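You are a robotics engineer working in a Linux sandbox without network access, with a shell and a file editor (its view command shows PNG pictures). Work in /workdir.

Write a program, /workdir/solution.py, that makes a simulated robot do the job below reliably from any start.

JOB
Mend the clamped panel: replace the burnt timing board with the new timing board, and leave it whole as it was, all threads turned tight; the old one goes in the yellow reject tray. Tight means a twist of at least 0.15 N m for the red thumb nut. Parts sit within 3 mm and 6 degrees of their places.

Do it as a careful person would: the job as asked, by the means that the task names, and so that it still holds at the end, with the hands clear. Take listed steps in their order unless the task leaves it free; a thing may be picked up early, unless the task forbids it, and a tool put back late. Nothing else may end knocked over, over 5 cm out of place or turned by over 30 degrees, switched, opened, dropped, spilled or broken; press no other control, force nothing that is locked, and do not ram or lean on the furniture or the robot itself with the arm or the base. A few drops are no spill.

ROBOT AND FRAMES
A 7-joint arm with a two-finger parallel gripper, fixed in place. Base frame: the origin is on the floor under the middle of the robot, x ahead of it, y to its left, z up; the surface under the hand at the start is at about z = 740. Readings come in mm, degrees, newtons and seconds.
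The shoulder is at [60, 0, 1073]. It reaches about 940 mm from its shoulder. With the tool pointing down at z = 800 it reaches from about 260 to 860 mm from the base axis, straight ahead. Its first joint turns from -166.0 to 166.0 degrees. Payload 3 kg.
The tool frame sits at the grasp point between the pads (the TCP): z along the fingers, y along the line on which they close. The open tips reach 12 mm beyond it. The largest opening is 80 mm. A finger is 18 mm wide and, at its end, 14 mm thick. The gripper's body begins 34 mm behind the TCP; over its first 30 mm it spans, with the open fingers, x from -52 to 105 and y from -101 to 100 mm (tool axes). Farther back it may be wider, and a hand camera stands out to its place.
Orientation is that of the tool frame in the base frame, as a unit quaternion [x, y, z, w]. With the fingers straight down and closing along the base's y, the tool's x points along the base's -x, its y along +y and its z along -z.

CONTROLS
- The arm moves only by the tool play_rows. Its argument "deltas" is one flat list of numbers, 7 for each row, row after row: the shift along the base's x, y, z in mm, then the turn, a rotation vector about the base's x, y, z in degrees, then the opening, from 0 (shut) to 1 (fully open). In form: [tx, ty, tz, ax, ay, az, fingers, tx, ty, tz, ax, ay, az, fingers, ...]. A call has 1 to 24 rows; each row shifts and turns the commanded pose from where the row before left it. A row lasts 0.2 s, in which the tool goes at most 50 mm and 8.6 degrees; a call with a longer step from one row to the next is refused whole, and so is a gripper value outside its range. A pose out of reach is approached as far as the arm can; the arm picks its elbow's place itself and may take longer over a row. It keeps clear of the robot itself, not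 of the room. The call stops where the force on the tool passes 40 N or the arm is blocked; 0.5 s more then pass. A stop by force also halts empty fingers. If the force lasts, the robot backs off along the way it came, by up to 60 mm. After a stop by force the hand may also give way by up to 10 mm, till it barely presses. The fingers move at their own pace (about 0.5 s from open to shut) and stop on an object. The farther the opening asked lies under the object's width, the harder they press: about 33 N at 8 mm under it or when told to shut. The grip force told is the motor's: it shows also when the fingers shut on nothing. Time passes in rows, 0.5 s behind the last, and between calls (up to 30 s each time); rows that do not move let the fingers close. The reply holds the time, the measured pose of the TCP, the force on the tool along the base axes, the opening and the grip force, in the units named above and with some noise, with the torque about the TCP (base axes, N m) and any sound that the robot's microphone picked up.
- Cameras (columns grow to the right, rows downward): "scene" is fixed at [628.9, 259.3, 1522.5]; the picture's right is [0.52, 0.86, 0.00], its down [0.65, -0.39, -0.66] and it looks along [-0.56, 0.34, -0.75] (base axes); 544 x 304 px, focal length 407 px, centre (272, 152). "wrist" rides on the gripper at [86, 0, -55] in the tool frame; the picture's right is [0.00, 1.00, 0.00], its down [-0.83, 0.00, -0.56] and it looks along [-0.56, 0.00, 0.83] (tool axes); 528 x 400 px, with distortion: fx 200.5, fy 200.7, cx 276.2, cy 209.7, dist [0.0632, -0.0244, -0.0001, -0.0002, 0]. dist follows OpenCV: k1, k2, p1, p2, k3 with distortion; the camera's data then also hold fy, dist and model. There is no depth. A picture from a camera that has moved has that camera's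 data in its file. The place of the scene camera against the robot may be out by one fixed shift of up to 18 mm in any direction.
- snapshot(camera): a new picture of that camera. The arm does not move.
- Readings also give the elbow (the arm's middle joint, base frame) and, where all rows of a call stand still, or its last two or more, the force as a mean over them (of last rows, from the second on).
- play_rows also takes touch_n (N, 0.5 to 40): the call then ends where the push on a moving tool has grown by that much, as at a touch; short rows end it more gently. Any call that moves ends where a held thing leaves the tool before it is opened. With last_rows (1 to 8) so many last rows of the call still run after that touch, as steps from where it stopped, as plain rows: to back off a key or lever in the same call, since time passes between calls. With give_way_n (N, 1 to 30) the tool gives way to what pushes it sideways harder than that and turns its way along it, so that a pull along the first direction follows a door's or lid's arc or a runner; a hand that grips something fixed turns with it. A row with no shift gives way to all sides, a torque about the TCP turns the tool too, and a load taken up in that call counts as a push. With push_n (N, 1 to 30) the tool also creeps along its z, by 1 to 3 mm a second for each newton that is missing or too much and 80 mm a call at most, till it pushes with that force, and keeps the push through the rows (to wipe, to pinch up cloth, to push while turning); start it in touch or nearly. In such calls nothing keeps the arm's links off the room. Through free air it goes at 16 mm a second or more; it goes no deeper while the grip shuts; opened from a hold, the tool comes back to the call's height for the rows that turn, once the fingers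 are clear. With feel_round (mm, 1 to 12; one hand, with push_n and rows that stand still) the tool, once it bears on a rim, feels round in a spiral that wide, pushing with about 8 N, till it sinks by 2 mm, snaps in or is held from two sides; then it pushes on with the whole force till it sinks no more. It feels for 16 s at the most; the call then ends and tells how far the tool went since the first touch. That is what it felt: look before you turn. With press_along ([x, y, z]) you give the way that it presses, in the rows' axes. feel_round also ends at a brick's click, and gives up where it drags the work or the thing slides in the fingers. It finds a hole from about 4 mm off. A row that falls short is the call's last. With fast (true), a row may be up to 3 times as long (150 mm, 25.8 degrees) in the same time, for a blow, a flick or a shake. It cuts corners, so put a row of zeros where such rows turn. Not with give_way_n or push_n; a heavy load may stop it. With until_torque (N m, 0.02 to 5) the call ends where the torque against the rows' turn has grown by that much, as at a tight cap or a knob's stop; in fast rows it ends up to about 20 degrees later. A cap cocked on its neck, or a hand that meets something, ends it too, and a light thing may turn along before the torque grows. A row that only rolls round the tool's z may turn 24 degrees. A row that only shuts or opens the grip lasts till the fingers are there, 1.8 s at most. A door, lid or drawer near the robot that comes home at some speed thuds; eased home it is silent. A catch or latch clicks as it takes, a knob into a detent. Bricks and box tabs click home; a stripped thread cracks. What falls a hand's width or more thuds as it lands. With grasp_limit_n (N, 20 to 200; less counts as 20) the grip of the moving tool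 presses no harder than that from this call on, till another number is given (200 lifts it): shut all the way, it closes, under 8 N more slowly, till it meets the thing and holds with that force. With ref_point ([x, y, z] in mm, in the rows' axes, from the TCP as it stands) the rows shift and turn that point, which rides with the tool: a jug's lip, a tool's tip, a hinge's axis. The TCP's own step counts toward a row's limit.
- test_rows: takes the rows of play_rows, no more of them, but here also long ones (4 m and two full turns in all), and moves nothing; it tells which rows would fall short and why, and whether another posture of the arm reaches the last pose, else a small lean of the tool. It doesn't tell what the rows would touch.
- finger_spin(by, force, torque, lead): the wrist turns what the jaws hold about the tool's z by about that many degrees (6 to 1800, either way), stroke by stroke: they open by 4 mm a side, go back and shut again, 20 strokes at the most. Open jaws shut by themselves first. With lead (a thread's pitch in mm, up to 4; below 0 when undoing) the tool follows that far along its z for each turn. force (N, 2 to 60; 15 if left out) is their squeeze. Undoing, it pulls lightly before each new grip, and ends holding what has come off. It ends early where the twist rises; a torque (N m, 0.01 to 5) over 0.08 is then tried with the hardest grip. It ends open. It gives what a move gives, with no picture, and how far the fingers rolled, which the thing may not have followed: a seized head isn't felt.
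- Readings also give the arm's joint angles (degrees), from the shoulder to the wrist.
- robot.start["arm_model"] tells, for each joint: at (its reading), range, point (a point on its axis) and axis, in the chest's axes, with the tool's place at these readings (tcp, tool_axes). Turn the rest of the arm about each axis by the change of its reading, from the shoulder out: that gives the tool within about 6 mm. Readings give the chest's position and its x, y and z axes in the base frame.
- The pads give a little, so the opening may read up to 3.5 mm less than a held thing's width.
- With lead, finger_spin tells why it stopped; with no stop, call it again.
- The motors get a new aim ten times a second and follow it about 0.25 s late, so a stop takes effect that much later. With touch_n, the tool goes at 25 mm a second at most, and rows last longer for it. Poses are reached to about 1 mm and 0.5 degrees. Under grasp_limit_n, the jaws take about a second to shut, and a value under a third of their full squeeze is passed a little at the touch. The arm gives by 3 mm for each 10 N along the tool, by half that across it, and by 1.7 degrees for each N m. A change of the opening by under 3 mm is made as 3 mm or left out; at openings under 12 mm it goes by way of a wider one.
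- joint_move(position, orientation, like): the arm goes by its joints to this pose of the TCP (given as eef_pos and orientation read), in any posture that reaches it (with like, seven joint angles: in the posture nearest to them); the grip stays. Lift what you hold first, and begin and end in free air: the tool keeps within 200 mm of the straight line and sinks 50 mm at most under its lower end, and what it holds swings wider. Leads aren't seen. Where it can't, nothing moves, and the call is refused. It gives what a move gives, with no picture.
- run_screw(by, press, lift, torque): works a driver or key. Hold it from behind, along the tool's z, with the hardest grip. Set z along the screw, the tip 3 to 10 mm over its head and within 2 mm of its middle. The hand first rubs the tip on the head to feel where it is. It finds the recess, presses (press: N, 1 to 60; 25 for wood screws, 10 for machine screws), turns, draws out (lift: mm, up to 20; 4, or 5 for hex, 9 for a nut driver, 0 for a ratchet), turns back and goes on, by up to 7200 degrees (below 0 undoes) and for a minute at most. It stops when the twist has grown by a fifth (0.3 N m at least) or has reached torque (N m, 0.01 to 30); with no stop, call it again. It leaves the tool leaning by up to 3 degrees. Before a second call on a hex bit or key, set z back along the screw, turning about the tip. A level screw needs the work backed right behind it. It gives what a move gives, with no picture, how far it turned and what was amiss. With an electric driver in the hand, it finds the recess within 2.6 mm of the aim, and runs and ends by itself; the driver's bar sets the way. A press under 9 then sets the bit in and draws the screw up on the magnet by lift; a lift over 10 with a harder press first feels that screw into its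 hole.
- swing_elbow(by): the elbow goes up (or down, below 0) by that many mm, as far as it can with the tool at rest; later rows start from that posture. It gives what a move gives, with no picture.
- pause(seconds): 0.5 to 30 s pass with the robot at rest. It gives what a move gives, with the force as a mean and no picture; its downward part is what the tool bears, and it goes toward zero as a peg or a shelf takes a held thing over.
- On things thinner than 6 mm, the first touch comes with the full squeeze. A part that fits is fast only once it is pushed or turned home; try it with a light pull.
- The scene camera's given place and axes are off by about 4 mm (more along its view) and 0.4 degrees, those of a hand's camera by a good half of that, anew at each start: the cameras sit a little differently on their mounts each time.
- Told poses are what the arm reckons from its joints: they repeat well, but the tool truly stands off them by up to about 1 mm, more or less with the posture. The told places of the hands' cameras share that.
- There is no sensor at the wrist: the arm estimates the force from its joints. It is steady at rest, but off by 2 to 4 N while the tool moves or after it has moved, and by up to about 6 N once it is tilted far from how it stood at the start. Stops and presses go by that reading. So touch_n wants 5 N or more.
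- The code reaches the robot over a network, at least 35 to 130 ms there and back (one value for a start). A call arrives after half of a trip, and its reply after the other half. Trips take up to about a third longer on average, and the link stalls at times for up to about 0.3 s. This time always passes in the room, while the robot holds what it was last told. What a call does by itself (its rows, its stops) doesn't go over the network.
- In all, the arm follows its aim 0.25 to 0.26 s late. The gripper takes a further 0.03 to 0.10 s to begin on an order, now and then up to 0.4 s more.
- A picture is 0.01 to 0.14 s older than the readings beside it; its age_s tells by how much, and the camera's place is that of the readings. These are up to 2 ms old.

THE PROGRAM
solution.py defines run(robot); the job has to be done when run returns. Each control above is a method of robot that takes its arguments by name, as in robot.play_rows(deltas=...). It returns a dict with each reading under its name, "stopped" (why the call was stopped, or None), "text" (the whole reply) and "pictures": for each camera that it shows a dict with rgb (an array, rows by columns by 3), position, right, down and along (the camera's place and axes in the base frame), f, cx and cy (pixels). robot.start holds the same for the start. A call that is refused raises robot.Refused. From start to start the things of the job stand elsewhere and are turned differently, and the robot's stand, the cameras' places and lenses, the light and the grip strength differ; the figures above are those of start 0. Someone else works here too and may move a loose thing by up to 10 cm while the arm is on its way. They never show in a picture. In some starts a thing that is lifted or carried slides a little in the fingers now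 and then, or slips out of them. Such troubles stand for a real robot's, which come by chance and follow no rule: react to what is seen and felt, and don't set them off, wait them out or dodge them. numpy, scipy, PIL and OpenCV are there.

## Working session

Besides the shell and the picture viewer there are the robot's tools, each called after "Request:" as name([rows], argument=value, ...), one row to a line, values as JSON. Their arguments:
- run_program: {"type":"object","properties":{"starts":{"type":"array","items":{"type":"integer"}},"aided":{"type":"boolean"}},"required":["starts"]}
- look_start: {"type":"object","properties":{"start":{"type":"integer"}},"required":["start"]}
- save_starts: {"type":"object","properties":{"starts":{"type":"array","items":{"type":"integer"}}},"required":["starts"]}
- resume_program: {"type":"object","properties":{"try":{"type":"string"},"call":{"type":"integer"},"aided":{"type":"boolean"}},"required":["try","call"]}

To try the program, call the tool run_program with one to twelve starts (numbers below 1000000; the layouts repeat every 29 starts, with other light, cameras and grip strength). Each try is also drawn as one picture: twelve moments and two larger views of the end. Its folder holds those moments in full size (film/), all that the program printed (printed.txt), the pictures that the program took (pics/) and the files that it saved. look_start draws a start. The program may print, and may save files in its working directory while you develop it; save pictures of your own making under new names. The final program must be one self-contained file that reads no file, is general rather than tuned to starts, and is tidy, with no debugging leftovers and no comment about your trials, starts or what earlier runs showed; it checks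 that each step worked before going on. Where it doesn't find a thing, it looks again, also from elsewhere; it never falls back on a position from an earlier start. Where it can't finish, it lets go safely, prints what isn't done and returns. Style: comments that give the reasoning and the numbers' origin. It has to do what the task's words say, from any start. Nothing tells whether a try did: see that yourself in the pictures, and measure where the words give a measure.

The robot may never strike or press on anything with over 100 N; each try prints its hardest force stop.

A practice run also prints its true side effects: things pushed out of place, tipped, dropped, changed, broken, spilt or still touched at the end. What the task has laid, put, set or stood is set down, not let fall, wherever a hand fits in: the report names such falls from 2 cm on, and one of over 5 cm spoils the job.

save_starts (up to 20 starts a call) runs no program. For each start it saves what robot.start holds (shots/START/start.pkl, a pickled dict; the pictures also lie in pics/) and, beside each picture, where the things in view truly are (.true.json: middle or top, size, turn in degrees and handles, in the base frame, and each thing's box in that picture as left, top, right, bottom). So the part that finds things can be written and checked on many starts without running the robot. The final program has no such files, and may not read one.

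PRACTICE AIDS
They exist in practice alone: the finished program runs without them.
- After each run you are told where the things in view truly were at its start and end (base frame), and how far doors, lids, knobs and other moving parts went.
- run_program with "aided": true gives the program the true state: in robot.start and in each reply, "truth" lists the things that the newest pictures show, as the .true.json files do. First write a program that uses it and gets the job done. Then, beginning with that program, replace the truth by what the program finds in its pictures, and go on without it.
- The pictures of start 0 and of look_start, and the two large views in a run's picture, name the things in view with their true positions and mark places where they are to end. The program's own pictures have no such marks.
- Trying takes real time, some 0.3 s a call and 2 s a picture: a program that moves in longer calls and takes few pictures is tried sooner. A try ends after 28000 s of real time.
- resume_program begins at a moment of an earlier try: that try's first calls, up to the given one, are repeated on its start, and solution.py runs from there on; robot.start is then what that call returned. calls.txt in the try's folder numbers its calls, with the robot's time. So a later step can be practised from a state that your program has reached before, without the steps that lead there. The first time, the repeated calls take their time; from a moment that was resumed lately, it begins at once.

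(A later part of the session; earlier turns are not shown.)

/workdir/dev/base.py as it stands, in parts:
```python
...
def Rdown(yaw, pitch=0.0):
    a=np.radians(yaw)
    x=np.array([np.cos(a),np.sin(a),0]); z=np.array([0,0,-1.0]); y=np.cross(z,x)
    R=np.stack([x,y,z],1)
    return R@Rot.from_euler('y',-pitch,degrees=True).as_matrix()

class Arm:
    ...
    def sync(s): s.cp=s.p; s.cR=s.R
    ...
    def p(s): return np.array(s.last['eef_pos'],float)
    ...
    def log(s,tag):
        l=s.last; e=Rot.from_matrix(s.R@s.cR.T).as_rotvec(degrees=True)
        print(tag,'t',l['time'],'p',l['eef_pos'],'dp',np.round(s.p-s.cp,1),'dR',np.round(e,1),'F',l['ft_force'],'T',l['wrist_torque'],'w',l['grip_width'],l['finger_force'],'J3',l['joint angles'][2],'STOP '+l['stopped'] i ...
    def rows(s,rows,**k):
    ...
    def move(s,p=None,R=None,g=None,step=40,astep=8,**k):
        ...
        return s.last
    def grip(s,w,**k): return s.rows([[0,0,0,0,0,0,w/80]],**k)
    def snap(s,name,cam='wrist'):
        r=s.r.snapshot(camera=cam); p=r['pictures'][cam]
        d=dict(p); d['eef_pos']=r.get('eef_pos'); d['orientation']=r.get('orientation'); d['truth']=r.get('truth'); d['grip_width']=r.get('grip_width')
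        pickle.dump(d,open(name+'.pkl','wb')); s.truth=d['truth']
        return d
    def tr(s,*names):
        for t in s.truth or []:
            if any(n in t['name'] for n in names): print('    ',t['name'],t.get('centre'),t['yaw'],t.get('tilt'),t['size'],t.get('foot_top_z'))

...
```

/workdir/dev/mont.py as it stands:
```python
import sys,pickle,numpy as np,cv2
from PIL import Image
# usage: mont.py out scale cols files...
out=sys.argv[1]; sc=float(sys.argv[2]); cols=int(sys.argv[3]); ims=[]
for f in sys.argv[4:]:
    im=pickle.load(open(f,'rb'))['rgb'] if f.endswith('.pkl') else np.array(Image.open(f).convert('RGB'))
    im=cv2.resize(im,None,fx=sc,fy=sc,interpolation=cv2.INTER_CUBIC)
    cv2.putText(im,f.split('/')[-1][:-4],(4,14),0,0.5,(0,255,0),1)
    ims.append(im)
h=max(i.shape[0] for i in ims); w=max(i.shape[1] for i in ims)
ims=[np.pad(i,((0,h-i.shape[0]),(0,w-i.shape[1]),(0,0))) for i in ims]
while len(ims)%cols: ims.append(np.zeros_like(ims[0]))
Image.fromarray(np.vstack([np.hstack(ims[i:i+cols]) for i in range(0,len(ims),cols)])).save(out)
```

Request:
resume_program(try="runs/008_start0", call=315, aided=true)

```text
start 0: the program ran to its end; ended at 520 s after 66 calls; force stops 1, the hardest at 50 N; side effects: none; picture: runs/009_start0/film.png
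truly, at the start (base frame, mm): new timing board middle [318.0, 466.0, 761.0], turned -12.0 degrees; shield cover middle [80.0, 591.0, 789.0], turned 0.0 degrees; red thumb nut middle [33.0, 613.0, 797.0], turned 0.0 degrees; red thumb nut middle [127.0, 613.0, 797.0], turned 0.0 degrees; yellow reject tray top [320.0, 633.0, 744.0], turned -180.0 degrees; board rest middle [318.0, 466.0, 749.0], turned -12.0 degrees
truly, at the end (base frame, mm): new timing board middle [82.0, 606.0, 787.0], turned 1.0 degrees; shield cover middle [-10.0, 429.0, 755.0], turned 0.0 degrees; amber cable link middle [50.0, 573.0, 781.0], turned -2.0 degrees; amber cable link middle [110.0, 573.0, 781.0], turned 0.0 degrees; red thumb nut middle [100.0, 399.0, 747.0], turned -113.0 degrees; red thumb nut middle [106.0, 483.0, 747.0], turned -119.0 degrees; burnt timing board middle [321.0, 633.0, 747.0], turned 90.0 degrees; yellow reject tray top [320.0, 633.0, 744.0], turned -180.0 degrees; yellow reject tray middle [320.0, 633.0, 751.0], turned 0.0 degrees; board rest middle [318.0, 466.0, 749.0], turned -12.0 degrees; clear lens middle [-138.0, 668.0, 755.0], turned -180.0 degrees; timing board leaflet middle [155.0, 863.0, 873.0], turned 2.0 degrees; clear lens middle [-182.0, 668.0, 755.0], turned -180.0 degrees; corner guide middle [-138.0, 803.0, 760.0], turned 0.0 degrees; pink parts mat middle [-182.0, 758.0, 745.0], turned 0.0 degrees; corner guide middle [-138.0, 848.0, 760.0], turned 0.0 degrees
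truly, parts that move: small brown carton left top flap turns from 90 (shut) to 0 (open) degrees: 0 at the start, 0 to 0 on the way, 0 at the end; small brown carton left wall turns from 90 (shut) to 0 (open) degrees: 2 at the start, 2 to 2 on the way, 2 at the end; small brown carton left bottom flap turns from 90 (shut) to 0 (open) degrees: 0 at the start, 0 to 0 on the way, 0 at the end; small brown carton front top flap turns from 90 (shut) to 0 (open) degrees: 0 at the start, 0 to 0 on the way, 0 at the end; small brown carton front bottom flap turns from 90 (shut) to 0 (open) degrees: 0 at the start, 0 to 0 on the way, 0 at the end
0 [26.0, 31.0, 9.0] [776.0, 785.0]
     amber cable link [160.0, 456.0, 744.0] 0.0 0 [26.0, 31.0, 9.0] [740.0, 749.0]
grip t 496.8 p [160.6, 455.4, 753.3] dp [ 0.6 -0.1 -2.2] dR [ 0.1  0.2 -0.2] F [1.0, -0.8, -0.6] T [-0.01, 0.16, 0.06] w 30.2 32.8 J3 25.6  []
     amber cable link [50.0, 573.0, 781.0] -2.0 0 [26.0, 31.0, 9.0] [776.0, 785.0]
     amber cable link [160.0, 456.0, 811.0] 0.0 0 [26.0, 31.0, 9.0] [806.0, 815.0]
     amber cable link [50.0, 573.0, 781.0] -2.0 0 [26.0, 31.0, 9.0] [776.0, 785.0]
     amber cable link [110.0, 574.0, 788.0] 0.0 1 [26.0, 31.0, 9.0] [783.0, 793.0]
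 push t 501.9 p [110.4, 573.4, 794.4] dp [ 0.4  0.4 -1.1] dR [ 0.1  0.2 -0.2] F [-0.2, -1.1, -0.5] T [0.19, -0.08, -0.04] w 30.1 33.5 J3 33.7  []
 push t 503.5 p [110.5, 573.3, 792.4] dp [ 0.5  0.3 -1.6] dR [ 0.1  0.2 -0.2] F [0.7, -1.3, -1.0] T [0.2, 0.07, -0.03] w 30.1 33.2 J3 33.4  []
 push t 505.1 p [110.6, 573.3, 791.3] dp [ 0.6  0.3 -1.2] dR [ 0.1  0.2 -0.2] F [-0.3, -0.5, -0.7] T [0.11, -0.07, 0.06] w 30.1 33.6 J3 33.3  []
 push t 506.8 p [110.5, 573.0, 789.4] dp [ 0.5  0.  -1.6] dR [ 0.1  0.2 -0.2] F [-0.3, -2.6, -0.1] T [0.04, 0.07, 0.04] w 30.1 33.2 J3 33.2  []
 push t 508.4 p [110.5, 572.7, 788.7] dp [ 0.5 -0.3 -0.8] dR [ 0.2  0.2 -0.2] F [-0.5, -2.8, 1.8] T [0.07, -0.02, 0.05] w 30.1 33.1 J3 33.1  []
 push t 510.0 p [110.5, 572.8, 788.4] dp [ 0.5 -0.2  0.4] dR [ 0.5  0.2 -0.2] F [-0.9, -6.3, 5.4] T [0.18, 0.06, 0.02] w 30.1 33.2 J3 33.0  []
 push t 511.6 p [110.5, 572.7, 788.2] dp [ 0.5 -0.3  1.7] dR [ 0.5  0.2 -0.2] F [0.3, -5.1, 7.3] T [0.18, 0.11, -0.01] w 30.1 33.3 J3 33.0  []
 push t 513.2 p [110.3, 572.8, 788.0] dp [ 0.3 -0.2  3. ] dR [ 0.3  0.1 -0.2] F [-0.1, -6.2, 12.3] T [0.09, 0.1, 0.0] w 30.1 33.3 J3 32.9  []
 push t 514.8 p [110.3, 572.8, 787.9] dp [ 0.3 -0.2  4.4] dR [ 0.3  0.1 -0.2] F [0.0, -7.2, 14.6] T [0.1, 0.1, 0.02] w 30.1 32.9 J3 32.9  []
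 push t 516.4 p [110.2, 572.8, 787.8] dp [ 0.2 -0.2  5.8] dR [ 0.5  0.1 -0.2] F [0.1, -8.3, 17.0] T [0.14, 0.12, 0.01] w 30.1 33.1 J3 32.9  []
     amber cable link [50.0, 573.0, 781.0] -2.0 0 [26.0, 31.0, 9.0] [776.0, 785.0]
     amber cable link [110.0, 574.0, 781.0] 0.0 1 [26.0, 31.0, 9.0] [776.0, 785.0]
open t 518.5 p [110.5, 569.7, 788.6] dp [ 0.5 -3.3  6.6] dR [ 0.7  0.1 -0.2] F [0.8, -10.5, 2.8] T [0.3, 0.17, -0.04] w 37.6 0.0 J3 32.9  []
     amber cable link [50.0, 573.0, 781.0] -2.0 0 [26.0, 31.0, 9.0] [776.0, 785.0]
     amber cable link [110.0, 573.0, 781.0] 0.0 0 [26.0, 31.0, 9.0] [776.0, 785.0]
```

```bash
cd /workdir; R=$(ls -d runs/* | tail -1); sed 's/STOP stopped in row.*got/STOP/' $R/printed.txt | cut -c1-160 | head -38;  python3 dev/mont.py pics/m.png 1.0 3 $R/{n2,n4,n5,n6,l0b,l1d}.pkl
```

```text
at new t 445.7 p [318.0, 466.9, 766.5] dp [-0.   0.9  0. ] dR [ 0.2 -0.2 -0.1] F [1.1, -1.7, 0.2] T [0.13, 0.1, 0.03] w 61.7 0.1 J3 25.1  []
grip t 447.3 p [317.9, 466.7, 766.6] dp [-0.1  0.7  0.1] dR [ 0.2 -0.2 -0.1] F [1.0, -1.7, 0.3] T [0.11, 0.09, 0.03] w 48.8 33.2 J3 25.1  []
     new timing board [319.0, 467.0, 761.0] -12.0 0 [112.0, 50.0, 5.0] [758.0, 763.0]
     board rest [318.0, 466.0, 749.0] -12.0 0 [110.0, 60.0, 18.0] [740.0, 758.0]
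     new timing board [318.0, 468.0, 819.0] -12.0 0 [112.0, 50.0, 5.0] [817.0, 822.0]
     board rest [318.0, 466.0, 749.0] -12.0 0 [110.0, 60.0, 18.0] [740.0, 758.0]
     new timing board [49.0, 604.0, 819.0] 0.0 1 [112.0, 50.0, 5.0] [816.0, 822.0]
     new timing board [80.0, 605.0, 808.0] 0.0 0 [112.0, 50.0, 5.0] [805.0, 810.0]
down t 455.1 p [79.1, 605.1, 809.6] dp [0. 0. 0.] dR [0. 0. 0.] F [0.8, -1.5, 0.8] T [0.12, 0.12, -0.01] w 48.8 32.7 J3 33.1 STOP []
     new timing board [79.0, 606.0, 804.0] 0.0 0 [112.0, 50.0, 5.0] [801.0, 806.0]
open t 457.0 p [80.2, 603.9, 809.2] dp [ 1.1 -1.2 -0.4] dR [0. 0. 0.] F [0.9, -0.2, 0.5] T [0.13, 0.1, 0.05] w 57.8 0.0 J3 33.1  []
     new timing board [83.0, 600.0, 784.0] 0.0 65 [112.0, 50.0, 5.0] [760.0, 808.0]
press t 462.6 p [81.0, 596.7, 813.4] dp [0. 0. 0.] dR [0. 0. 0.] F [-0.7, -6.5, 2.4] T [0.22, -0.01, 0.01] w 0.0 0.1 J3 33.7 STOP []
     new timing board [82.0, 600.0, 784.0] 0.0 64 [112.0, 50.0, 5.0] [760.0, 807.0]
grip t 468.5 p [160.2, 400.6, 753.7] dp [ 0.2  0.1 -1.8] dR [ 0.   0.1 -0.1] F [0.8, -1.1, -1.0] T [0.13, 0.27, -0.05] w 30.2 33.3 J3 21.4  []
     amber cable link [159.0, 402.0, 811.0] 1.0 1 [26.0, 31.0, 9.0] [807.0, 816.0]
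     amber cable link [160.0, 456.0, 744.0] 0.0 0 [26.0, 31.0, 9.0] [740.0, 749.0]
     amber cable link [49.0, 574.0, 791.0] 1.0 1 [26.0, 31.0, 9.0] [786.0, 796.0]
     amber cable link [160.0, 456.0, 744.0] 0.0 0 [26.0, 31.0, 9.0] [740.0, 749.0]
 push t 474.0 p [50.1, 573.8, 798.4] dp [0.1 0.8 2.9] dR [ 0.7  0.1 -0.1] F [1.1, -5.1, 11.4] T [0.41, 0.1, -0.01] w 30.2 33.2 J3 33.1  []
 push t 475.6 p [50.1, 574.0, 798.2] dp [0.1 1.  4.2] dR [ 0.7  0.  -0.1] F [1.6, -6.5, 13.1] T [0.48, 0.19, 0.04] w 30.2 33.1 J3 33.0  []
 push t 477.2 p [50.2, 573.8, 797.0] dp [0.2 0.8 4.5] dR [1. 0. 0.] F [0.6, -6.8, 16.1] T [0.63, 0.14, 0.1] w 30.2 33.2 J3 32.8  []
 push t 478.8 p [50.1, 574.1, 796.8] dp [0.1 1.1 5.8] dR [1. 0. 0.] F [0.6, -9.0, 17.5] T [0.59, 0.05, 0.11] w 30.2 32.9 J3 32.8  []
 push t 480.4 p [50.0, 574.0, 796.5] dp [0. 1. 7.] dR [1.3 0.  0. ] F [0.0, -8.3, 20.9] T [0.72, 0.09, 0.08] w 30.2 32.8 J3 32.6  []
 push t 482.0 p [50.0, 574.2, 796.1] dp [0.  1.2 8.1] dR [ 1.4  0.  -0.1] F [-0.5, -9.3, 23.7] T [0.72, 0.04, 0.02] w 30.2 32.6 J3 32.5  []
 push t 483.6 p [50.1, 574.2, 795.9] dp [0.1 1.2 9.4] dR [ 1.6  0.  -0.1] F [-0.2, -9.4, 26.0] T [0.78, 0.04, 0.05] w 30.2 33.2 J3 32.5  []
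 push t 485.2 p [50.1, 574.4, 795.5] dp [ 0.1  1.4 10.5] dR [ 1.7  0.  -0.1] F [-0.7, -10.8, 28.8] T [0.79, -0.01, 0.09] w 30.2 32.8 J3 32.4  []
 push t 486.8 p [50.2, 574.4, 795.2] dp [ 0.2  1.4 11.7] dR [ 1.8  0.  -0.1] F [-0.6, -12.7, 31.2] T [0.91, -0.02, 0.05] w 30.2 33.3 J3 32.3  []
 push t 488.4 p [50.2, 574.6, 794.9] dp [ 0.2  1.6 12.9] dR [ 2.1  0.  -0.1] F [-0.4, -14.0, 33.6] T [0.93, -0.02, 0.02] w 30.2 33.0 J3 32.2  []
     amber cable link [49.0, 575.0, 788.0] 1.0 3 [26.0, 31.0, 9.0] [782.0, 793.0]
     amber cable link [160.0, 456.0, 744.0] 0.0 0 [26.0, 31.0, 9.0] [740.0, 749.0]
open t 491.2 p [49.9, 572.2, 797.8] dp [-0.1 -0.8 15.8] dR [ 2.3  0.1 -0.2] F [1.0, -6.4, 3.9] T [0.18, 0.07, 0.0] w 38.3 0.1 J3 32.4  []
     amber cable link [50.0, 573.0, 781.0] -2.0 0 [26.0, 31.0, 9.0] [776.0, 785.0]
     amber cable link [160.0, 456.0, 744.0] 0.0 0 [26.0, 31.0, 9.0] [740.0, 749.0]
grip t 496.8 p [160.6, 455.4, 753.3] dp [ 0.6 -0.1 -2.2] dR [ 0.1  0.2 -0.2] F [1.0, -0.8, -0.6] T [-0.01, 0.16, 0.06] w 30.2 32.8 J3 25.6  []
     amber cable link [50.0, 573.0, 781.0] -2.0 0 [26.0, 31.0, 9.0] [776.0, 785.0]
     amber cable link [160.0, 456.0, 811.0] 0.0 0 [26.0, 31.0, 9.0] [806.0, 815.0]
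     amber cable link [50.0, 573.0, 781.0] -2.0 0 [26.0, 31.0, 9.0] [776.0, 785.0]
```

View /workdir/pics/m.png

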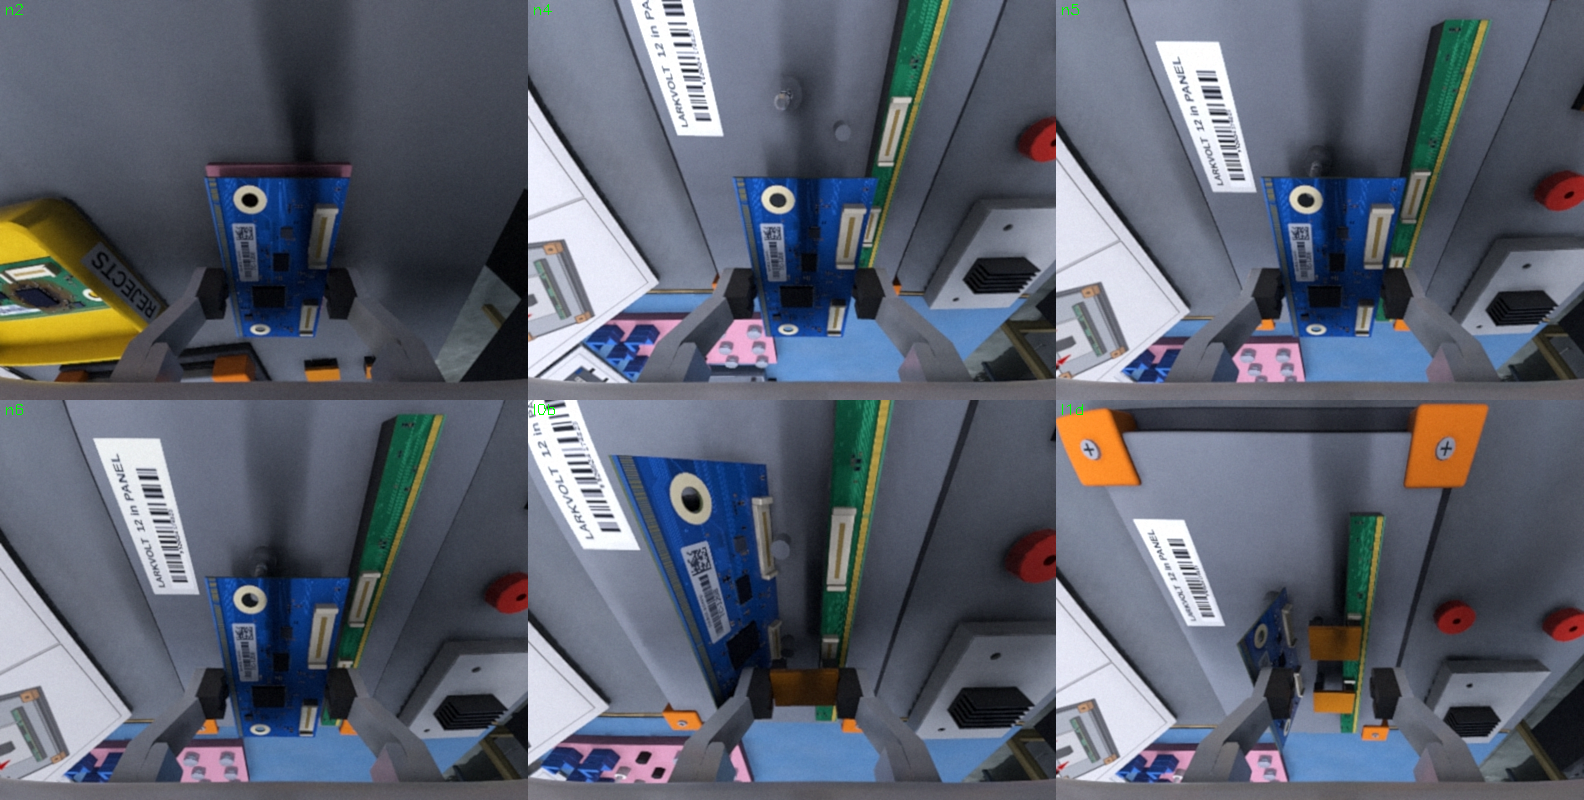

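```bash
cd /workdir; python3 - <<'EOF'
s=open('dev/base.py').read()
s=s.replace("    def grip(s","""    def go(s,p,R=None,g=None,tol=0.25,**k):
        R=s.cR if R is None else R; p=np.array(p,float)
        s.move(p,R,g,**k); out=[]
        for i in range(5):
            e=p-s.p; er=Rot.from_matrix(R@s.R.T).as_rotvec(degrees=True); out.append((list(np.round(e,1).tolist()),np.round(er,1).tolist()))
            if np.abs(e).max()<=tol and np.abs(er).max()<0.2: break
            s.rows([list(e)+list(er)+[s.g]])
        s.cp=p; s.cR=R
        if VERB: print('   settle',out)
    def grip(s""")
s=s.replace("'STOP '+l['stopped'] if","'STOP '+l['stopped'][:60] if")
s+="\nVERB=True\n"
open('dev/base.py','w').write(s)
EOF
cat > dev/e7.py <<'EOF'
def run(robot):
    a=Arm(robot)
    a.go([318,466,830],Rdown(348),g=62/80); a.snap('n0')
    a.go([318,466,766.5],step=10); a.grip(0); a.log('grip'); a.snap('n2'); a.tr('new')
    a.move([318,466,825],step=10); 
    a.go([50,603,825],Rdown(360)); a.snap('n4'); a.tr('new')
    a.go([80,602.5,812]); a.snap('n5'); a.tr('new')
    a.move([80,602.5,775],step=2,touch_n=8); a.log('down'); a.snap('n6'); a.tr('new')
    if a.p[2]>800:
        a.rows([[0]*7]*4,push_n=8,feel_round=3); a.log('feel'); print(a.last['text']); a.sync()
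        a.move(a.cp-[0,0,30],step=2,touch_n=8); a.log('down'); a.snap('n6b'); a.tr('new')
    if a.p[2]>800: return
    a.grip(58); a.log('open'); a.move(a.cp+[0,0,30]); a.snap('n7'); a.tr('new')
    a.move([80,600,820],g=0); a.go([80,608,795]); a.move([80,608,775],step=2,touch_n=15); a.log('press'); a.move([80,608,830]); a.snap('n8'); a.tr('new')
    for i,x in enumerate((50,110)):
        P=[160,400.5+55*i]
        a.go(P+[820],g=39/80); a.go(P+[755.5],step=10); a.grip(0); a.log('grip'); a.move(P+[820]); a.snap('l%da'%i)
        a.move([x,572.5,820]); a.go([x,572.5,795]); a.snap('l%db'%i); a.tr('link')
        for k in range(10):
            a.rows([[0,0,-.5,0,0,0,0]]*3+[[0]*7]*2); a.log(' push')
            if 'click' in a.last['text']: break
        a.snap('l%dc'%i); a.tr('link')
        a.move(a.p)
        a.grip(39); a.log('open'); a.move([x,573,820]); a.snap('l%dd'%i); a.tr('link')
EOF
cat dev/base.py dev/e7.py > solution.py
```

```text
(no output)
```

Request:
resume_program(try="runs/008_start0", call=315, aided=true)

```text
start 0: the program ran to its end; ended at 564 s after 121 calls; force stops 0; side effects: none; picture: runs/010_start0/film.png
truly, at the start (base frame, mm): new timing board middle [318.0, 466.0, 761.0], turned -12.0 degrees; shield cover middle [80.0, 591.0, 789.0], turned 0.0 degrees; red thumb nut middle [33.0, 613.0, 797.0], turned 0.0 degrees; red thumb nut middle [127.0, 613.0, 797.0], turned 0.0 degrees; yellow reject tray top [320.0, 633.0, 744.0], turned -180.0 degrees; board rest middle [318.0, 466.0, 749.0], turned -12.0 degrees
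truly, at the end (base frame, mm): new timing board middle [81.0, 603.0, 775.0], turned 0.0 degrees; shield cover middle [-10.0, 429.0, 755.0], turned 0.0 degrees; amber cable link middle [50.0, 573.0, 780.0], turned 0.0 degrees; amber cable link middle [110.0, 573.0, 780.0], turned 0.0 degrees; red thumb nut middle [100.0, 399.0, 747.0], turned -113.0 degrees; red thumb nut middle [100.0, 455.0, 747.0], turned -113.0 degrees; burnt timing board middle [321.0, 633.0, 747.0], turned 90.0 degrees; yellow reject tray top [320.0, 633.0, 744.0], turned -180.0 degrees; yellow reject tray middle [320.0, 633.0, 751.0], turned 0.0 degrees; board rest middle [318.0, 466.0, 749.0], turned -12.0 degrees; clear lens middle [-138.0, 668.0, 755.0], turned -180.0 degrees; timing board leaflet middle [155.0, 863.0, 873.0], turned 2.0 degrees; clear lens middle [-182.0, 668.0, 755.0], turned -180.0 degrees; corner guide middle [-138.0, 803.0, 760.0], turned 0.0 degrees; pink parts mat middle [-182.0, 758.0, 745.0], turned 0.0 degrees; clear lens middle [-226.0, 668.0, 755.0], turned -180.0 degrees
truly, parts that move: small brown carton left top flap turns from 90 (shut) to 0 (open) degrees: 0 at the start, 0 to 0 on the way, 0 at the end; small brown carton left wall turns from 90 (shut) to 0 (open) degrees: 2 at the start, 2 to 2 on the way, 2 at the end; small brown carton front top flap turns from 90 (shut) to 0 (open) degrees: 0 at the start, 0 to 0 on the way, 0 at the end
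0.1, 0.3]), ([0.0, 0.2, 0.4], [0.0, 0.1, 0.2]), ([-0.1, 0.0, 0.2], [-0.1, -0.3, -0.3])]
grip t 536.9 p [159.9, 455.6, 756.2] dp [-0.1  0.1  0.7] dR [-0.  -0.1 -0.3] F [-0.2, -1.3, -0.6] T [0.25, 0.0, 0.07] w 30.1 32.7 J3 27.2  []
   settle [([0.5, 0.1, -1.0], [0.0, 0.1, 0.3]), ([-0.1, -0.5, 0.4], [0.1, 0.1, -0.3]), ([0.6, 0.4, 0.4], [-0.0, 0.2, -0.2]), ([-1.1, -0.2, -0.7], [-0.1, -0.3, 0.3]), ([0.9, 0.3, 0.6], [0.0, 0.2, -0.3])]
     amber cable link [50.0, 573.0, 780.0] 0.0 0 [26.0, 31.0, 9.0] [775.0, 784.0]
     amber cable link [111.0, 573.0, 785.0] 0.0 1 [26.0, 31.0, 9.0] [780.0, 789.0]
 push t 546.0 p [110.2, 572.7, 793.4] dp [ 0.2  0.2 -0.1] dR [-0.2  0.5 -0.3] F [-0.4, -0.9, -0.3] T [0.1, 0.08, 0.07] w 30.1 33.2 J3 33.6  []
 push t 547.6 p [110.0, 572.6, 792.1] dp [0.  0.1 0.1] dR [-0.2  0.5 -0.3] F [0.4, 0.1, 0.4] T [0.09, 0.12, 0.04] w 30.1 33.5 J3 33.5  []
 push t 549.2 p [109.9, 572.8, 791.6] dp [-0.1  0.3  1.1] dR [-0.1  0.5 -0.3] F [0.3, -1.0, 2.3] T [0.16, 0.08, 0.05] w 30.1 33.3 J3 33.4  []
 push t 550.8 p [110.1, 573.1, 791.6] dp [0.1 0.6 2.6] dR [-0.1  0.5 -0.2] F [0.2, -1.6, 4.5] T [0.17, 0.07, 0.04] w 30.1 33.1 J3 33.3  []
 push t 552.5 p [110.0, 573.2, 791.4] dp [0.  0.7 3.9] dR [-0.1  0.5 -0.2] F [0.2, -3.8, 9.1] T [0.18, 0.1, 0.04] w 30.1 33.0 J3 33.3  []
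 push t 554.1 p [110.1, 573.3, 791.3] dp [0.1 0.8 5.3] dR [ 0.   0.5 -0.2] F [-1.0, -3.7, 11.2] T [0.18, 0.11, 0.03] w 30.1 32.7 J3 33.3  []
 push t 555.7 p [109.8, 572.6, 790.5] dp [-0.2  0.1  6. ] dR [-0.   0.5 -0.1] F [-2.1, -6.4, 14.1] T [0.06, 0.07, 0.09] w 30.1 33.0 J3 33.2  ['heard: snap']
 push t 557.3 p [109.8, 572.6, 790.5] dp [-0.2  0.1  7.5] dR [ 0.1  0.3 -0.1] F [-1.4, -5.6, 15.5] T [0.05, 0.06, 0.13] w 30.1 33.2 J3 33.2  []
 push t 558.9 p [109.7, 572.5, 790.4] dp [-0.3  0.   8.9] dR [ 0.1  0.3 -0.1] F [-1.5, -7.5, 20.1] T [0.03, 0.08, 0.13] w 30.1 33.1 J3 33.2  []
 push t 560.5 p [109.8, 572.6, 790.3] dp [-0.2  0.1 10.3] dR [-0.1  0.5 -0.1] F [-2.6, -10.1, 22.8] T [-0.05, 0.13, 0.11] w 30.2 32.8 J3 33.2  []
     amber cable link [50.0, 573.0, 780.0] 0.0 0 [26.0, 31.0, 9.0] [775.0, 784.0]
     amber cable link [110.0, 573.0, 780.0] 0.0 0 [26.0, 31.0, 9.0] [775.0, 784.0]
open t 562.8 p [109.8, 572.5, 790.3] dp [ 0.  -0.1  0. ] dR [-0.2  0.5 -0.1] F [0.5, -0.3, -0.9] T [0.1, 0.07, 0.09] w 39.2 0.1 J3 33.3  []
     amber cable link [50.0, 573.0, 780.0] 0.0 0 [26.0, 31.0, 9.0] [775.0, 784.0]
     amber cable link [110.0, 573.0, 780.0] 0.0 0 [26.0, 31.0, 9.0] [775.0, 784.0]
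```

```bash
cd /workdir; R=$(ls -d runs/* | tail -1); cut -c1-220 $R/printed.txt | head -36
```

```text
   settle [([-0.1, -1.1, -0.5], [-0.3, 0.1, 0.1]), ([0.1, -0.1, -0.4], [0.1, -0.1, 0.1]), ([0.1, 0.1, 0.9], [0.2, -0.1, 0.1]), ([0.1, -0.1, -0.4], [-0.3, 0.1, -0.4]), ([0.2, -0.1, -0.3], [-0.3, 0.1, 0.2])]
   settle [([-0.2, 0.4, 0.2], [0.2, -0.1, 0.1]), ([-0.2, 0.5, 0.1], [0.2, -0.1, 0.1]), ([0.3, -0.8, 0.1], [-0.3, 0.1, -0.4]), ([0.1, 0.3, 0.0], [0.5, 0.3, 0.1]), ([-0.9, -0.1, -0.1], [0.1, -0.1, 0.1])]
grip t 454.6 p [317.5, 465.8, 766.5] dp [-0.5 -0.2  0. ] dR [ 0.2 -0.1 -0.1] F [-0.5, -0.4, 0.4] T [-0.02, -0.03, -0.1] w 48.8 33.3 J3 25.1  []
     new timing board [318.0, 466.0, 761.0] -12.0 0 [112.0, 50.0, 5.0] [758.0, 763.0]
   settle [([-0.2, -0.1, -0.4], [-0.3, 0.0, 0.1]), ([0.8, 0.4, 0.0], [-0.3, -0.1, -0.0]), ([0.3, -0.7, 0.0], [0.5, 0.1, -0.0]), ([-0.3, 0.8, 0.4], [-0.2, -0.1, -0.0]), ([-0.5, 0.4, 0.1], [-0.2, -0.1, 0.1])]
     new timing board [50.0, 604.0, 819.0] 0.0 1 [112.0, 50.0, 5.0] [816.0, 822.0]
   settle [([-0.1, -0.4, -0.1], [0.3, 0.1, 0.1]), ([0.2, -0.5, 0.1], [-0.1, 0.0, -0.5]), ([-0.3, 0.1, 0.2], [-0.1, -0.1, 0.1]), ([0.8, -0.5, -0.7], [-0.1, 0.0, 0.1]), ([-0.4, 0.0, 0.3], [-0.1, 0.0, 0.1])]
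     new timing board [80.0, 602.0, 806.0] 0.0 1 [112.0, 50.0, 5.0] [803.0, 809.0]
down t 472.3 p [80.3, 602.4, 784.3] dp [0. 0. 0.] dR [0. 0. 0.] F [0.3, -1.0, 1.1] T [0.05, 0.13, 0.1] w 48.8 33.3 J3 31.5 STOP stopped in row 17: the force on the tool changed by as much  []
     new timing board [81.0, 603.0, 779.0] 0.0 1 [112.0, 50.0, 5.0] [775.0, 782.0]
open t 473.4 p [80.3, 602.1, 784.6] dp [ 0.  -0.3  0.3] dR [ 0.5 -0.2  0. ] F [0.3, -3.1, 1.4] T [0.08, 0.06, 0.08] w 58.0 0.0 J3 31.3  []
     new timing board [81.0, 603.0, 775.0] 0.0 0 [112.0, 50.0, 5.0] [772.0, 777.0]
   settle [([0.7, 0.3, 0.1], [-0.5, 0.2, -0.0]), ([0.4, 0.3, 0.2], [0.0, 0.0, 0.0]), ([-0.8, 0.1, 0.1], [0.0, 0.0, 0.0]), ([0.1, -0.4, -0.1], [0.0, 0.0, 0.0]), ([0.0, -0.3, -0.1], [0.0, 0.0, 0.0])]
press t 482.6 p [79.8, 608.2, 786.3] dp [0. 0. 0.] dR [0. 0. 0.] F [1.3, -0.8, -0.2] T [-0.01, 0.21, 0.1] w 0.0 24.2 J3 31.8 STOP stopped in row 10: the force on the tool changed by as much  []
     new timing board [81.0, 604.0, 775.0] 0.0 0 [112.0, 50.0, 5.0] [772.0, 777.0]
   settle [([-0.3, 0.5, 0.0], [0.3, -0.3, 0.1]), ([0.7, 0.2, 0.0], [0.0, -0.0, -0.5]), ([-1.0, -0.1, 0.0], [0.0, -0.1, 0.1]), ([0.7, 0.3, 0.2], [0.0, 0.0, 0.0]), ([0.5, -0.5, 0.2], [0.2, 0.3, -0.0])]
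   settle [([-0.5, 0.8, -0.1], [0.0, 0.0, 0.0]), ([-0.6, -0.3, -0.1], [0.0, 0.0, 0.0]), ([-0.6, -0.2, -0.1], [0.0, 0.0, 0.0]), ([0.9, 0.0, -0.1], [0.0, 0.0, 0.0]), ([0.2, 0.4, 0.8], [0.0, 0.0, 0.0])]
grip t 497.1 p [160.5, 401.0, 755.9] dp [0.5 0.5 0.4] dR [ 0.  -0.  -0.1] F [0.8, -1.6, -1.7] T [0.08, 0.14, -0.03] w 30.2 32.8 J3 23.7  []
   settle [([-0.4, -0.8, -0.3], [-0.0, 0.1, -0.0]), ([-0.1, 0.2, -0.4], [0.0, 0.0, 0.0]), ([-0.1, 0.3, -0.2], [0.0, 0.0, 0.0]), ([0.7, -0.2, 1.0], [0.0, 0.0, 0.0]), ([-0.1, 0.4, -0.3], [0.0, 0.0, 0.0])]
     amber cable link [49.0, 573.0, 787.0] 0.0 3 [26.0, 31.0, 9.0] [781.0, 792.0]
     amber cable link [160.0, 456.0, 744.0] 0.0 0 [26.0, 31.0, 9.0] [740.0, 749.0]
 push t 506.8 p [50.8, 572.9, 793.3] dp [ 0.8  0.4 -0.2] dR [0. 0. 0.] F [0.6, 0.2, -0.3] T [-0.11, 0.14, 0.03] w 30.2 32.9 J3 33.5  []
 push t 508.4 p [50.4, 573.1, 792.5] dp [0.4 0.6 0.5] dR [0. 0. 0.] F [0.8, -0.7, -0.2] T [-0.03, 0.16, 0.03] w 30.2 33.3 J3 33.4  []
 push t 510.0 p [50.7, 572.7, 790.8] dp [0.7 0.2 0.3] dR [0. 0. 0.] F [0.5, -1.2, 0.6] T [0.0, 0.07, 0.1] w 30.2 33.1 J3 33.2  []
 push t 511.6 p [50.8, 572.7, 790.4] dp [0.8 0.2 1.4] dR [0. 0. 0.] F [0.4, -0.8, 1.9] T [0.07, 0.11, 0.04] w 30.2 32.9 J3 33.2  []
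 push t 513.2 p [50.8, 572.9, 790.0] dp [0.8 0.4 2.5] dR [0. 0. 0.] F [0.3, -1.5, 4.6] T [0.08, 0.1, 0.06] w 30.2 32.8 J3 33.1  []
 push t 514.8 p [50.9, 573.0, 789.9] dp [0.9 0.5 3.9] dR [0.1 0.  0. ] F [0.4, -2.6, 7.6] T [0.08, 0.1, 0.06] w 30.2 32.9 J3 33.1  []
 push t 516.4 p [50.8, 573.1, 789.8] dp [0.8 0.6 5.3] dR [ 0.2 -0.1 -0.1] F [1.1, -2.6, 11.8] T [0.1, 0.11, 0.05] w 30.2 32.9 J3 33.0  []
 push t 518.0 p [50.7, 572.7, 789.1] dp [0.7 0.2 6.1] dR [ 0.7 -0.1  0. ] F [-0.8, -6.7, 12.5] T [0.36, 0.1, 0.03] w 30.2 33.0 J3 32.8  ['heard: snap']
 push t 519.6 p [50.7, 572.7, 789.1] dp [0.7 0.2 7.6] dR [ 0.6 -0.1  0. ] F [1.4, -10.1, 17.4] T [0.33, 0.11, 0.04] w 30.2 32.9 J3 32.8  []
 push t 521.3 p [50.8, 572.7, 789.0] dp [0.8 0.2 9. ] dR [0.7 0.  0. ] F [1.8, -11.9, 22.3] T [0.35, 0.15, -0.03] w 30.2 32.5 J3 32.8  []
     amber cable link [50.0, 573.0, 780.0] 0.0 2 [26.0, 31.0, 9.0] [775.0, 785.0]
     amber cable link [160.0, 456.0, 744.0] 0.0 0 [26.0, 31.0, 9.0] [740.0, 749.0]
open t 523.2 p [50.8, 572.8, 789.1] dp [0.  0.1 0.1] dR [ 0.2  0.2 -0.3] F [0.2, -1.0, -0.6] T [0.03, 0.07, 0.02] w 39.2 0.0 J3 33.2  []
     amber cable link [50.0, 573.0, 780.0] 0.0 0 [26.0, 31.0, 9.0] [775.0, 784.0]
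     amber cable link [160.0, 456.0, 744.0] 0.0 0 [26.0, 31.0, 9.0] [740.0, 749.0]
```

```bash
cd /workdir; tail -1 runs/010_start0/calls.txt; cat > dev/e8.py <<'EOF'
def run(robot):
    a=Arm(robot)
    a.move([80,600,840])
    for ax in range(6):
        out=[]; p0=a.p; R0=a.R
        for sgn in (1,-1):
            for k in range(12):
                r=[0]*6+[a.g]; r[ax]=0.2*sgn if ax<3 else 0.1*sgn
                a.rows([r]); e=np.r_[a.p-p0,Rot.from_matrix(a.R@R0.T).as_rotvec(degrees=True)]; out.append(e)
        out=np.array(out); print(ax,np.round(out[:,ax],1).tolist(),'others',np.round(np.abs(np.delete(out,ax,1)).max(0),1))
    out=[]
    for k in range(8):
        a.rows([[0]*6+[a.g]]); out.append(a.p.tolist())
    print(out)
EOF
cat dev/base.py dev/e8.py > solution.py
```

```text
436 563.7 s snapshot
```

Request:
resume_program(try="runs/010_start0", call=436, aided=true)

```text
start 0: the program ran to its end; ended at 689 s after 153 calls; force stops 0; side effects: none; picture: runs/011_start0/film.png
truly, at the start (base frame, mm): new timing board middle [318.0, 466.0, 761.0], turned -12.0 degrees; shield cover middle [80.0, 591.0, 789.0], turned 0.0 degrees; red thumb nut middle [33.0, 613.0, 797.0], turned 0.0 degrees; red thumb nut middle [127.0, 613.0, 797.0], turned 0.0 degrees; yellow reject tray top [320.0, 633.0, 744.0], turned -180.0 degrees; board rest middle [318.0, 466.0, 749.0], turned -12.0 degrees
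truly, at the end (base frame, mm): new timing board middle [81.0, 603.0, 775.0], turned 0.0 degrees; shield cover middle [-10.0, 429.0, 755.0], turned 0.0 degrees; amber cable link middle [50.0, 573.0, 780.0], turned 0.0 degrees; amber cable link middle [110.0, 573.0, 780.0], turned 0.0 degrees; red thumb nut middle [100.0, 399.0, 747.0], turned -113.0 degrees; red thumb nut middle [100.0, 455.0, 747.0], turned -113.0 degrees; burnt timing board middle [321.0, 633.0, 747.0], turned 90.0 degrees; yellow reject tray top [320.0, 633.0, 744.0], turned -180.0 degrees; clear lens middle [-138.0, 668.0, 755.0], turned -180.0 degrees; yellow reject tray middle [320.0, 633.0, 751.0], turned 0.0 degrees; timing board leaflet middle [155.0, 863.0, 873.0], turned 2.0 degrees; clear lens middle [-182.0, 668.0, 755.0], turned -180.0 degrees; board rest middle [318.0, 466.0, 749.0], turned -12.0 degrees; clear lens middle [-182.0, 713.0, 755.0], turned -180.0 degrees; corner guide middle [-138.0, 803.0, 760.0], turned 0.0 degrees; pink parts mat middle [-182.0, 758.0, 745.0], turned 0.0 degrees
truly, parts that move: small brown carton left top flap turns from 90 (shut) to 0 (open) degrees: 0 at the start, 0 to 0 on the way, 0 at the end; small brown carton left wall turns from 90 (shut) to 0 (open) degrees: 2 at the start, 2 to 2 on the way, 2 at the end
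0 [0.0, 0.0, 0.0, 0.0, 1.6, 1.5, 1.5, 1.5, 1.5, 1.5, 2.1, 2.1, 2.1, 2.1, 2.1, 1.3, 1.3, 1.3, 1.3, 1.3, 0.4, 0.9, 0.9, 0.1] others [0.5 0.3 0.1 0.  0. ]
1 [0.0, 0.0, 0.0, 0.0, 0.0, 0.0, 1.0, 1.5, 1.4, 1.4, 1.5, 2.2, 2.2, 1.7, 1.6, 1.6, 1.6, 0.8, 0.8, 0.8, 0.8, 0.8, -0.1, -0.1] others [0.8 0.5 0.1 0.  0. ]
2 [0.0, 0.0, 0.9, 0.9, 0.9, 0.9, 0.9, 1.9, 1.8, 1.8, 1.8, 1.8, 1.8, 1.8, 1.8, 1.8, 1.8, 0.8, 0.9, 0.9, 0.9, 0.9, -0.2, -0.1] others [1.1 0.6 0.  0.  0. ]
3 [0.0, 0.0, 0.5, 0.5, 0.5, 0.5, 0.5, 0.5, 1.1, 1.1, 1.1, 1.1, 1.1, 1.1, 1.1, 1.1, 1.1, 0.5, 0.5, 0.5, 0.5, 0.5, 0.5, 0.0] others [0.2 0.3 0.2 0.2 0.1]
4 [0.0, 0.0, 0.0, 0.0, 0.0, 0.0, 0.6, 0.6, 0.7, 0.7, 0.7, 1.1, 1.1, 1.1, 0.8, 0.8, 0.8, 0.8, 0.6, 0.0, -0.0, -0.0, -0.0, -0.0] others [0.4 0.1 0.2 0.3 0.1]
5 [0.0, 0.0, 0.0, 0.0, 0.0, 0.6, 0.6, 0.6, 0.6, 0.6, 1.0, 1.0, 1.0, 1.0, 1.0, 0.6, 0.6, 0.6, 0.6, 0.6, 0.0, 0.0, 0.0, 0.0] others [0.1 0.1 0.  0.  0. ]
[[80.1, 600.0, 840.0], [80.1, 599.9, 840.0], [80.2, 599.9, 840.0], [80.1, 600.0, 840.0], [80.1, 600.0, 840.0], [80.1, 600.0, 840.0], [80.1, 600.0, 840.0], [80.1, 600.0, 840.0]]
```

```bash
cd /workdir; python3 - <<'EOF'
s=open('dev/base.py').read()
i=s.index("    def go("); j=s.index("    def grip(s")
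s=s[:i]+"""    def go(s,p,R=None,g=None,**k):
        R=s.cR if R is None else R; p=np.array(p,float)
        s.move(p,R,g,**k)
        for i in range(4):
            e=p-s.p; er=Rot.from_matrix(R@s.R.T).as_rotvec(degrees=True)
            e=np.where(np.abs(e)>0.55,e*0.6,0); er=np.where(np.abs(er)>0.32,er*0.6,0)
            if not e.any() and not er.any(): break
            s.rows([list(e)+list(er)+[s.g]])
        s.cp=p; s.cR=R
"""+s[j:]
open('dev/base.py','w').write(s)
EOF
cat > dev/e9.py <<'EOF'
def run(robot):
    a=Arm(robot)
    a.go([-10,470,820],Rdown(270),g=40/80); a.snap('c0'); a.go([-10,500,800]); a.snap('c0b');a.go([-10,438,820])
    a.go([-10,438,770],step=10); a.snap('c1'); a.grip(0); a.log('grip'); a.snap('c2'); a.tr('cover')
    a.move([-10,438,840]); a.snap('c3'); a.tr('cover')
    a.move([80,600,840]); a.go([80,600,834]); a.snap('c4'); a.tr('cover')
    a.move([80,600,795],step=2,touch_n=8); a.log('down'); a.snap('c5'); a.tr('cover')
    if a.p[2]>808:
        a.rows([[0]*7]*4,push_n=8,feel_round=3); a.log('feel'); print(a.last['text'][-300:]); a.sync()
        a.move(a.cp-[0,0,30],step=2,touch_n=8); a.log('down'); a.snap('c6'); a.tr('cover')
    if a.p[2]>808: return
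    a.grip(40); a.move([80,600,850]); a.snap('c7'); a.tr('cover')
    a.go([100,455,800],g=36/80); a.go([100,455,754],step=10); a.grip(0); a.log('grip'); a.snap('k0')
    a.move([100,455,830]); a.move([127,613,830],Rdown(405)); a.go([127,613,818]); a.snap('k1'); a.tr('nut')
    a.move([127,613,800],step=2,touch_n=6); a.log('down'); a.snap('k2'); a.tr('nut')
    if a.p[2]>812:
        a.rows([[0]*7]*4,push_n=8,feel_round=3); a.log('feel'); print(a.last['text'][-300:]); a.sync()
    a.move(a.cp-[0,0,1.5])
    for i in range(30):
        a.rows([[0]*7]+[[0,0,-.05,0,0,-22.5,0]]*4,until_torque=0.3); a.log('turned %d'%i)
        if i%4==0 or a.last['stopped']: a.snap('k3'); a.tr('nut')
        if a.last['stopped']: print(a.last['text'][-400:]); break
        a.rows([[0,0,0,0,0,0,34/80]]+[[0,0,0,0,0,22.5,34/80]]*4)
    for i in range(3):
        a.rows([[0,0,0,0,0,-3,0]]*2+[[0]*7]*2); a.log('more'); a.snap('k3'); a.tr('nut')
EOF
cat dev/base.py dev/e9.py > solution.py
```

```text
(no output)
```

Request:
resume_program(try="runs/010_start0", call=436, aided=true)

```text
start 0: the program ran to its end; ended at 699 s after 102 calls; force stops 0; side effects: tc cover is still touched; tc nut is still touched; picture: runs/012_start0/film.png
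truly, at the start (base frame, mm): new timing board middle [318.0, 466.0, 761.0], turned -12.0 degrees; shield cover middle [80.0, 591.0, 789.0], turned 0.0 degrees; red thumb nut middle [33.0, 613.0, 797.0], turned 0.0 degrees; red thumb nut middle [127.0, 613.0, 797.0], turned 0.0 degrees; yellow reject tray top [320.0, 633.0, 744.0], turned -180.0 degrees; board rest middle [318.0, 466.0, 749.0], turned -12.0 degrees
truly, at the end (base frame, mm): shield cover middle [79.0, 591.0, 789.0], turned 0.0 degrees; red thumb nut middle [100.0, 399.0, 747.0], turned -113.0 degrees; red thumb nut middle [127.0, 613.0, 797.0], turned -32.0 degrees; burnt timing board middle [321.0, 633.0, 747.0], turned 90.0 degrees; yellow reject tray top [320.0, 633.0, 744.0], turned -180.0 degrees; yellow reject tray middle [320.0, 633.0, 751.0], turned 0.0 degrees; timing board leaflet middle [155.0, 863.0, 873.0], turned 2.0 degrees; board rest middle [318.0, 466.0, 749.0], turned -12.0 degrees; clear lens middle [-138.0, 668.0, 755.0], turned -180.0 degrees; clear lens middle [-138.0, 713.0, 755.0], turned -180.0 degrees; pink parts mat middle [-182.0, 758.0, 745.0], turned 0.0 degrees; timing board box middle [515.0, 708.0, 754.0], turned 3.0 degrees; small brown carton left top flap middle [530.0, 603.0, 748.0], turned to 0.0 degrees (shut 90.0, open 0.0); small brown carton left wall middle [530.0, 523.0, 748.0], turned to 2.0 degrees (shut 90.0, open 0.0)
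truly, parts that move: small brown carton left wall turns from 90 (shut) to 0 (open) degrees: 2 at the start, 2 to 2 on the way, 2 at the end; small brown carton left top flap turns from 90 (shut) to 0 (open) degrees: 0 at the start, 0 to 0 on the way, 0 at the end
 0.  -0.  -0.5] F [2.8, -4.3, 0.8] T [0.24, 0.22, -0.01] w 23.6 33.6 J3 27.9  []
turned 20 t 680.2 p [127.4, 612.4, 803.1] dp [0.1 0.2 0.5] dR [-0.2 -0.2 -0.4] F [1.4, -2.6, -0.3] T [0.12, -0.1, 0.05] w 23.6 33.6 J3 28.4  []
     red thumb nut [100.0, 399.0, 747.0] -113.0 0 [26.0, 26.0, 14.0] [740.0, 754.0]
     red thumb nut [127.0, 613.0, 798.0] -68.0 0 [26.0, 26.0, 14.0] [791.0, 805.0]
turned 21 t 683.9 p [127.7, 612.0, 802.7] dp [ 0.4 -0.2  0.3] dR [-0.  -0.1 -0.5] F [3.3, -4.7, 0.1] T [0.14, 0.09, 0.08] w 23.6 32.8 J3 28.7  []
turned 22 t 687.6 p [127.6, 612.1, 802.4] dp [ 0.3 -0.1  0.2] dR [-0.3 -0.3 -0.6] F [3.7, -6.1, 0.1] T [0.29, 0.16, 0.12] w 23.6 32.2 J3 28.0  []
turned 23 t 691.3 p [127.3, 612.6, 802.1] dp [0.  0.4 0.1] dR [ 0.1 -0.1 -0.3] F [0.4, -1.3, 0.6] T [0.36, 0.07, 0.14] w 23.6 33.4 J3 28.5  []
turned 24 t 694.5 p [127.3, 612.5, 801.9] dp [0. 0. 0.] dR [0. 0. 0.] F [2.0, -2.1, 1.4] T [0.09, 0.36, 0.03] w 23.6 33.0 J3 37.7 STOP stopped in row 4: the torque grew by the amount asked; the c []
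     red thumb nut [100.0, 399.0, 747.0] -113.0 0 [26.0, 26.0, 14.0] [740.0, 754.0]
     red thumb nut [127.0, 613.0, 797.0] -15.0 0 [26.0, 26.0, 14.0] [790.0, 804.0]
03]
grip_width: 23.6
finger_force: 33.0
joint angles: [47.3, 43.4, 37.7, 109.5, -40.2, 40.9, -78.3]
elbow: [202.0, 228.9, 1258.1]
joints allow a turn about the tool's z of: [260.0, -140.0]
chest position: [0.1, -0.1, 1073.1]
chest axes: [[1.0, 0.0, -0.0002], [0.0, 1.0, 0.0001], [0.0002, -0.0001, 1.0]]
stopped in row 4: the torque grew by the amount asked; the commanded pose is now the measured one
more t 696.1 p [127.3, 612.5, 801.9] dp [0. 0. 0.] dR [-0.1 -0.   0.4] F [0.2, -2.9, 2.0] T [0.27, 0.16, 0.42] w 23.6 33.0 J3 36.8  []
     red thumb nut [100.0, 399.0, 747.0] -113.0 0 [26.0, 26.0, 14.0] [740.0, 754.0]
     red thumb nut [127.0, 613.0, 797.0] -20.0 0 [26.0, 26.0, 14.0] [790.0, 804.0]
more t 697.6 p [127.3, 612.5, 801.9] dp [0. 0. 0.] dR [-0.1  0.   0.3] F [1.1, -1.5, 1.3] T [0.02, 0.11, 0.23] w 23.6 32.8 J3 35.8  []
     red thumb nut [100.0, 399.0, 747.0] -113.0 0 [26.0, 26.0, 14.0] [740.0, 754.0]
     red thumb nut [127.0, 613.0, 797.0] -26.0 0 [26.0, 26.0, 14.0] [790.0, 804.0]
more t 699.1 p [127.3, 612.5, 801.9] dp [0. 0. 0.] dR [-0.1  0.   0.4] F [1.0, -2.2, 1.0] T [0.54, 0.01, 0.41] w 23.6 32.6 J3 34.9  []
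     red thumb nut [100.0, 399.0, 747.0] -113.0 0 [26.0, 26.0, 14.0] [740.0, 754.0]
     red thumb nut [127.0, 613.0, 797.0] -32.0 0 [26.0, 26.0, 14.0] [790.0, 804.0]
```

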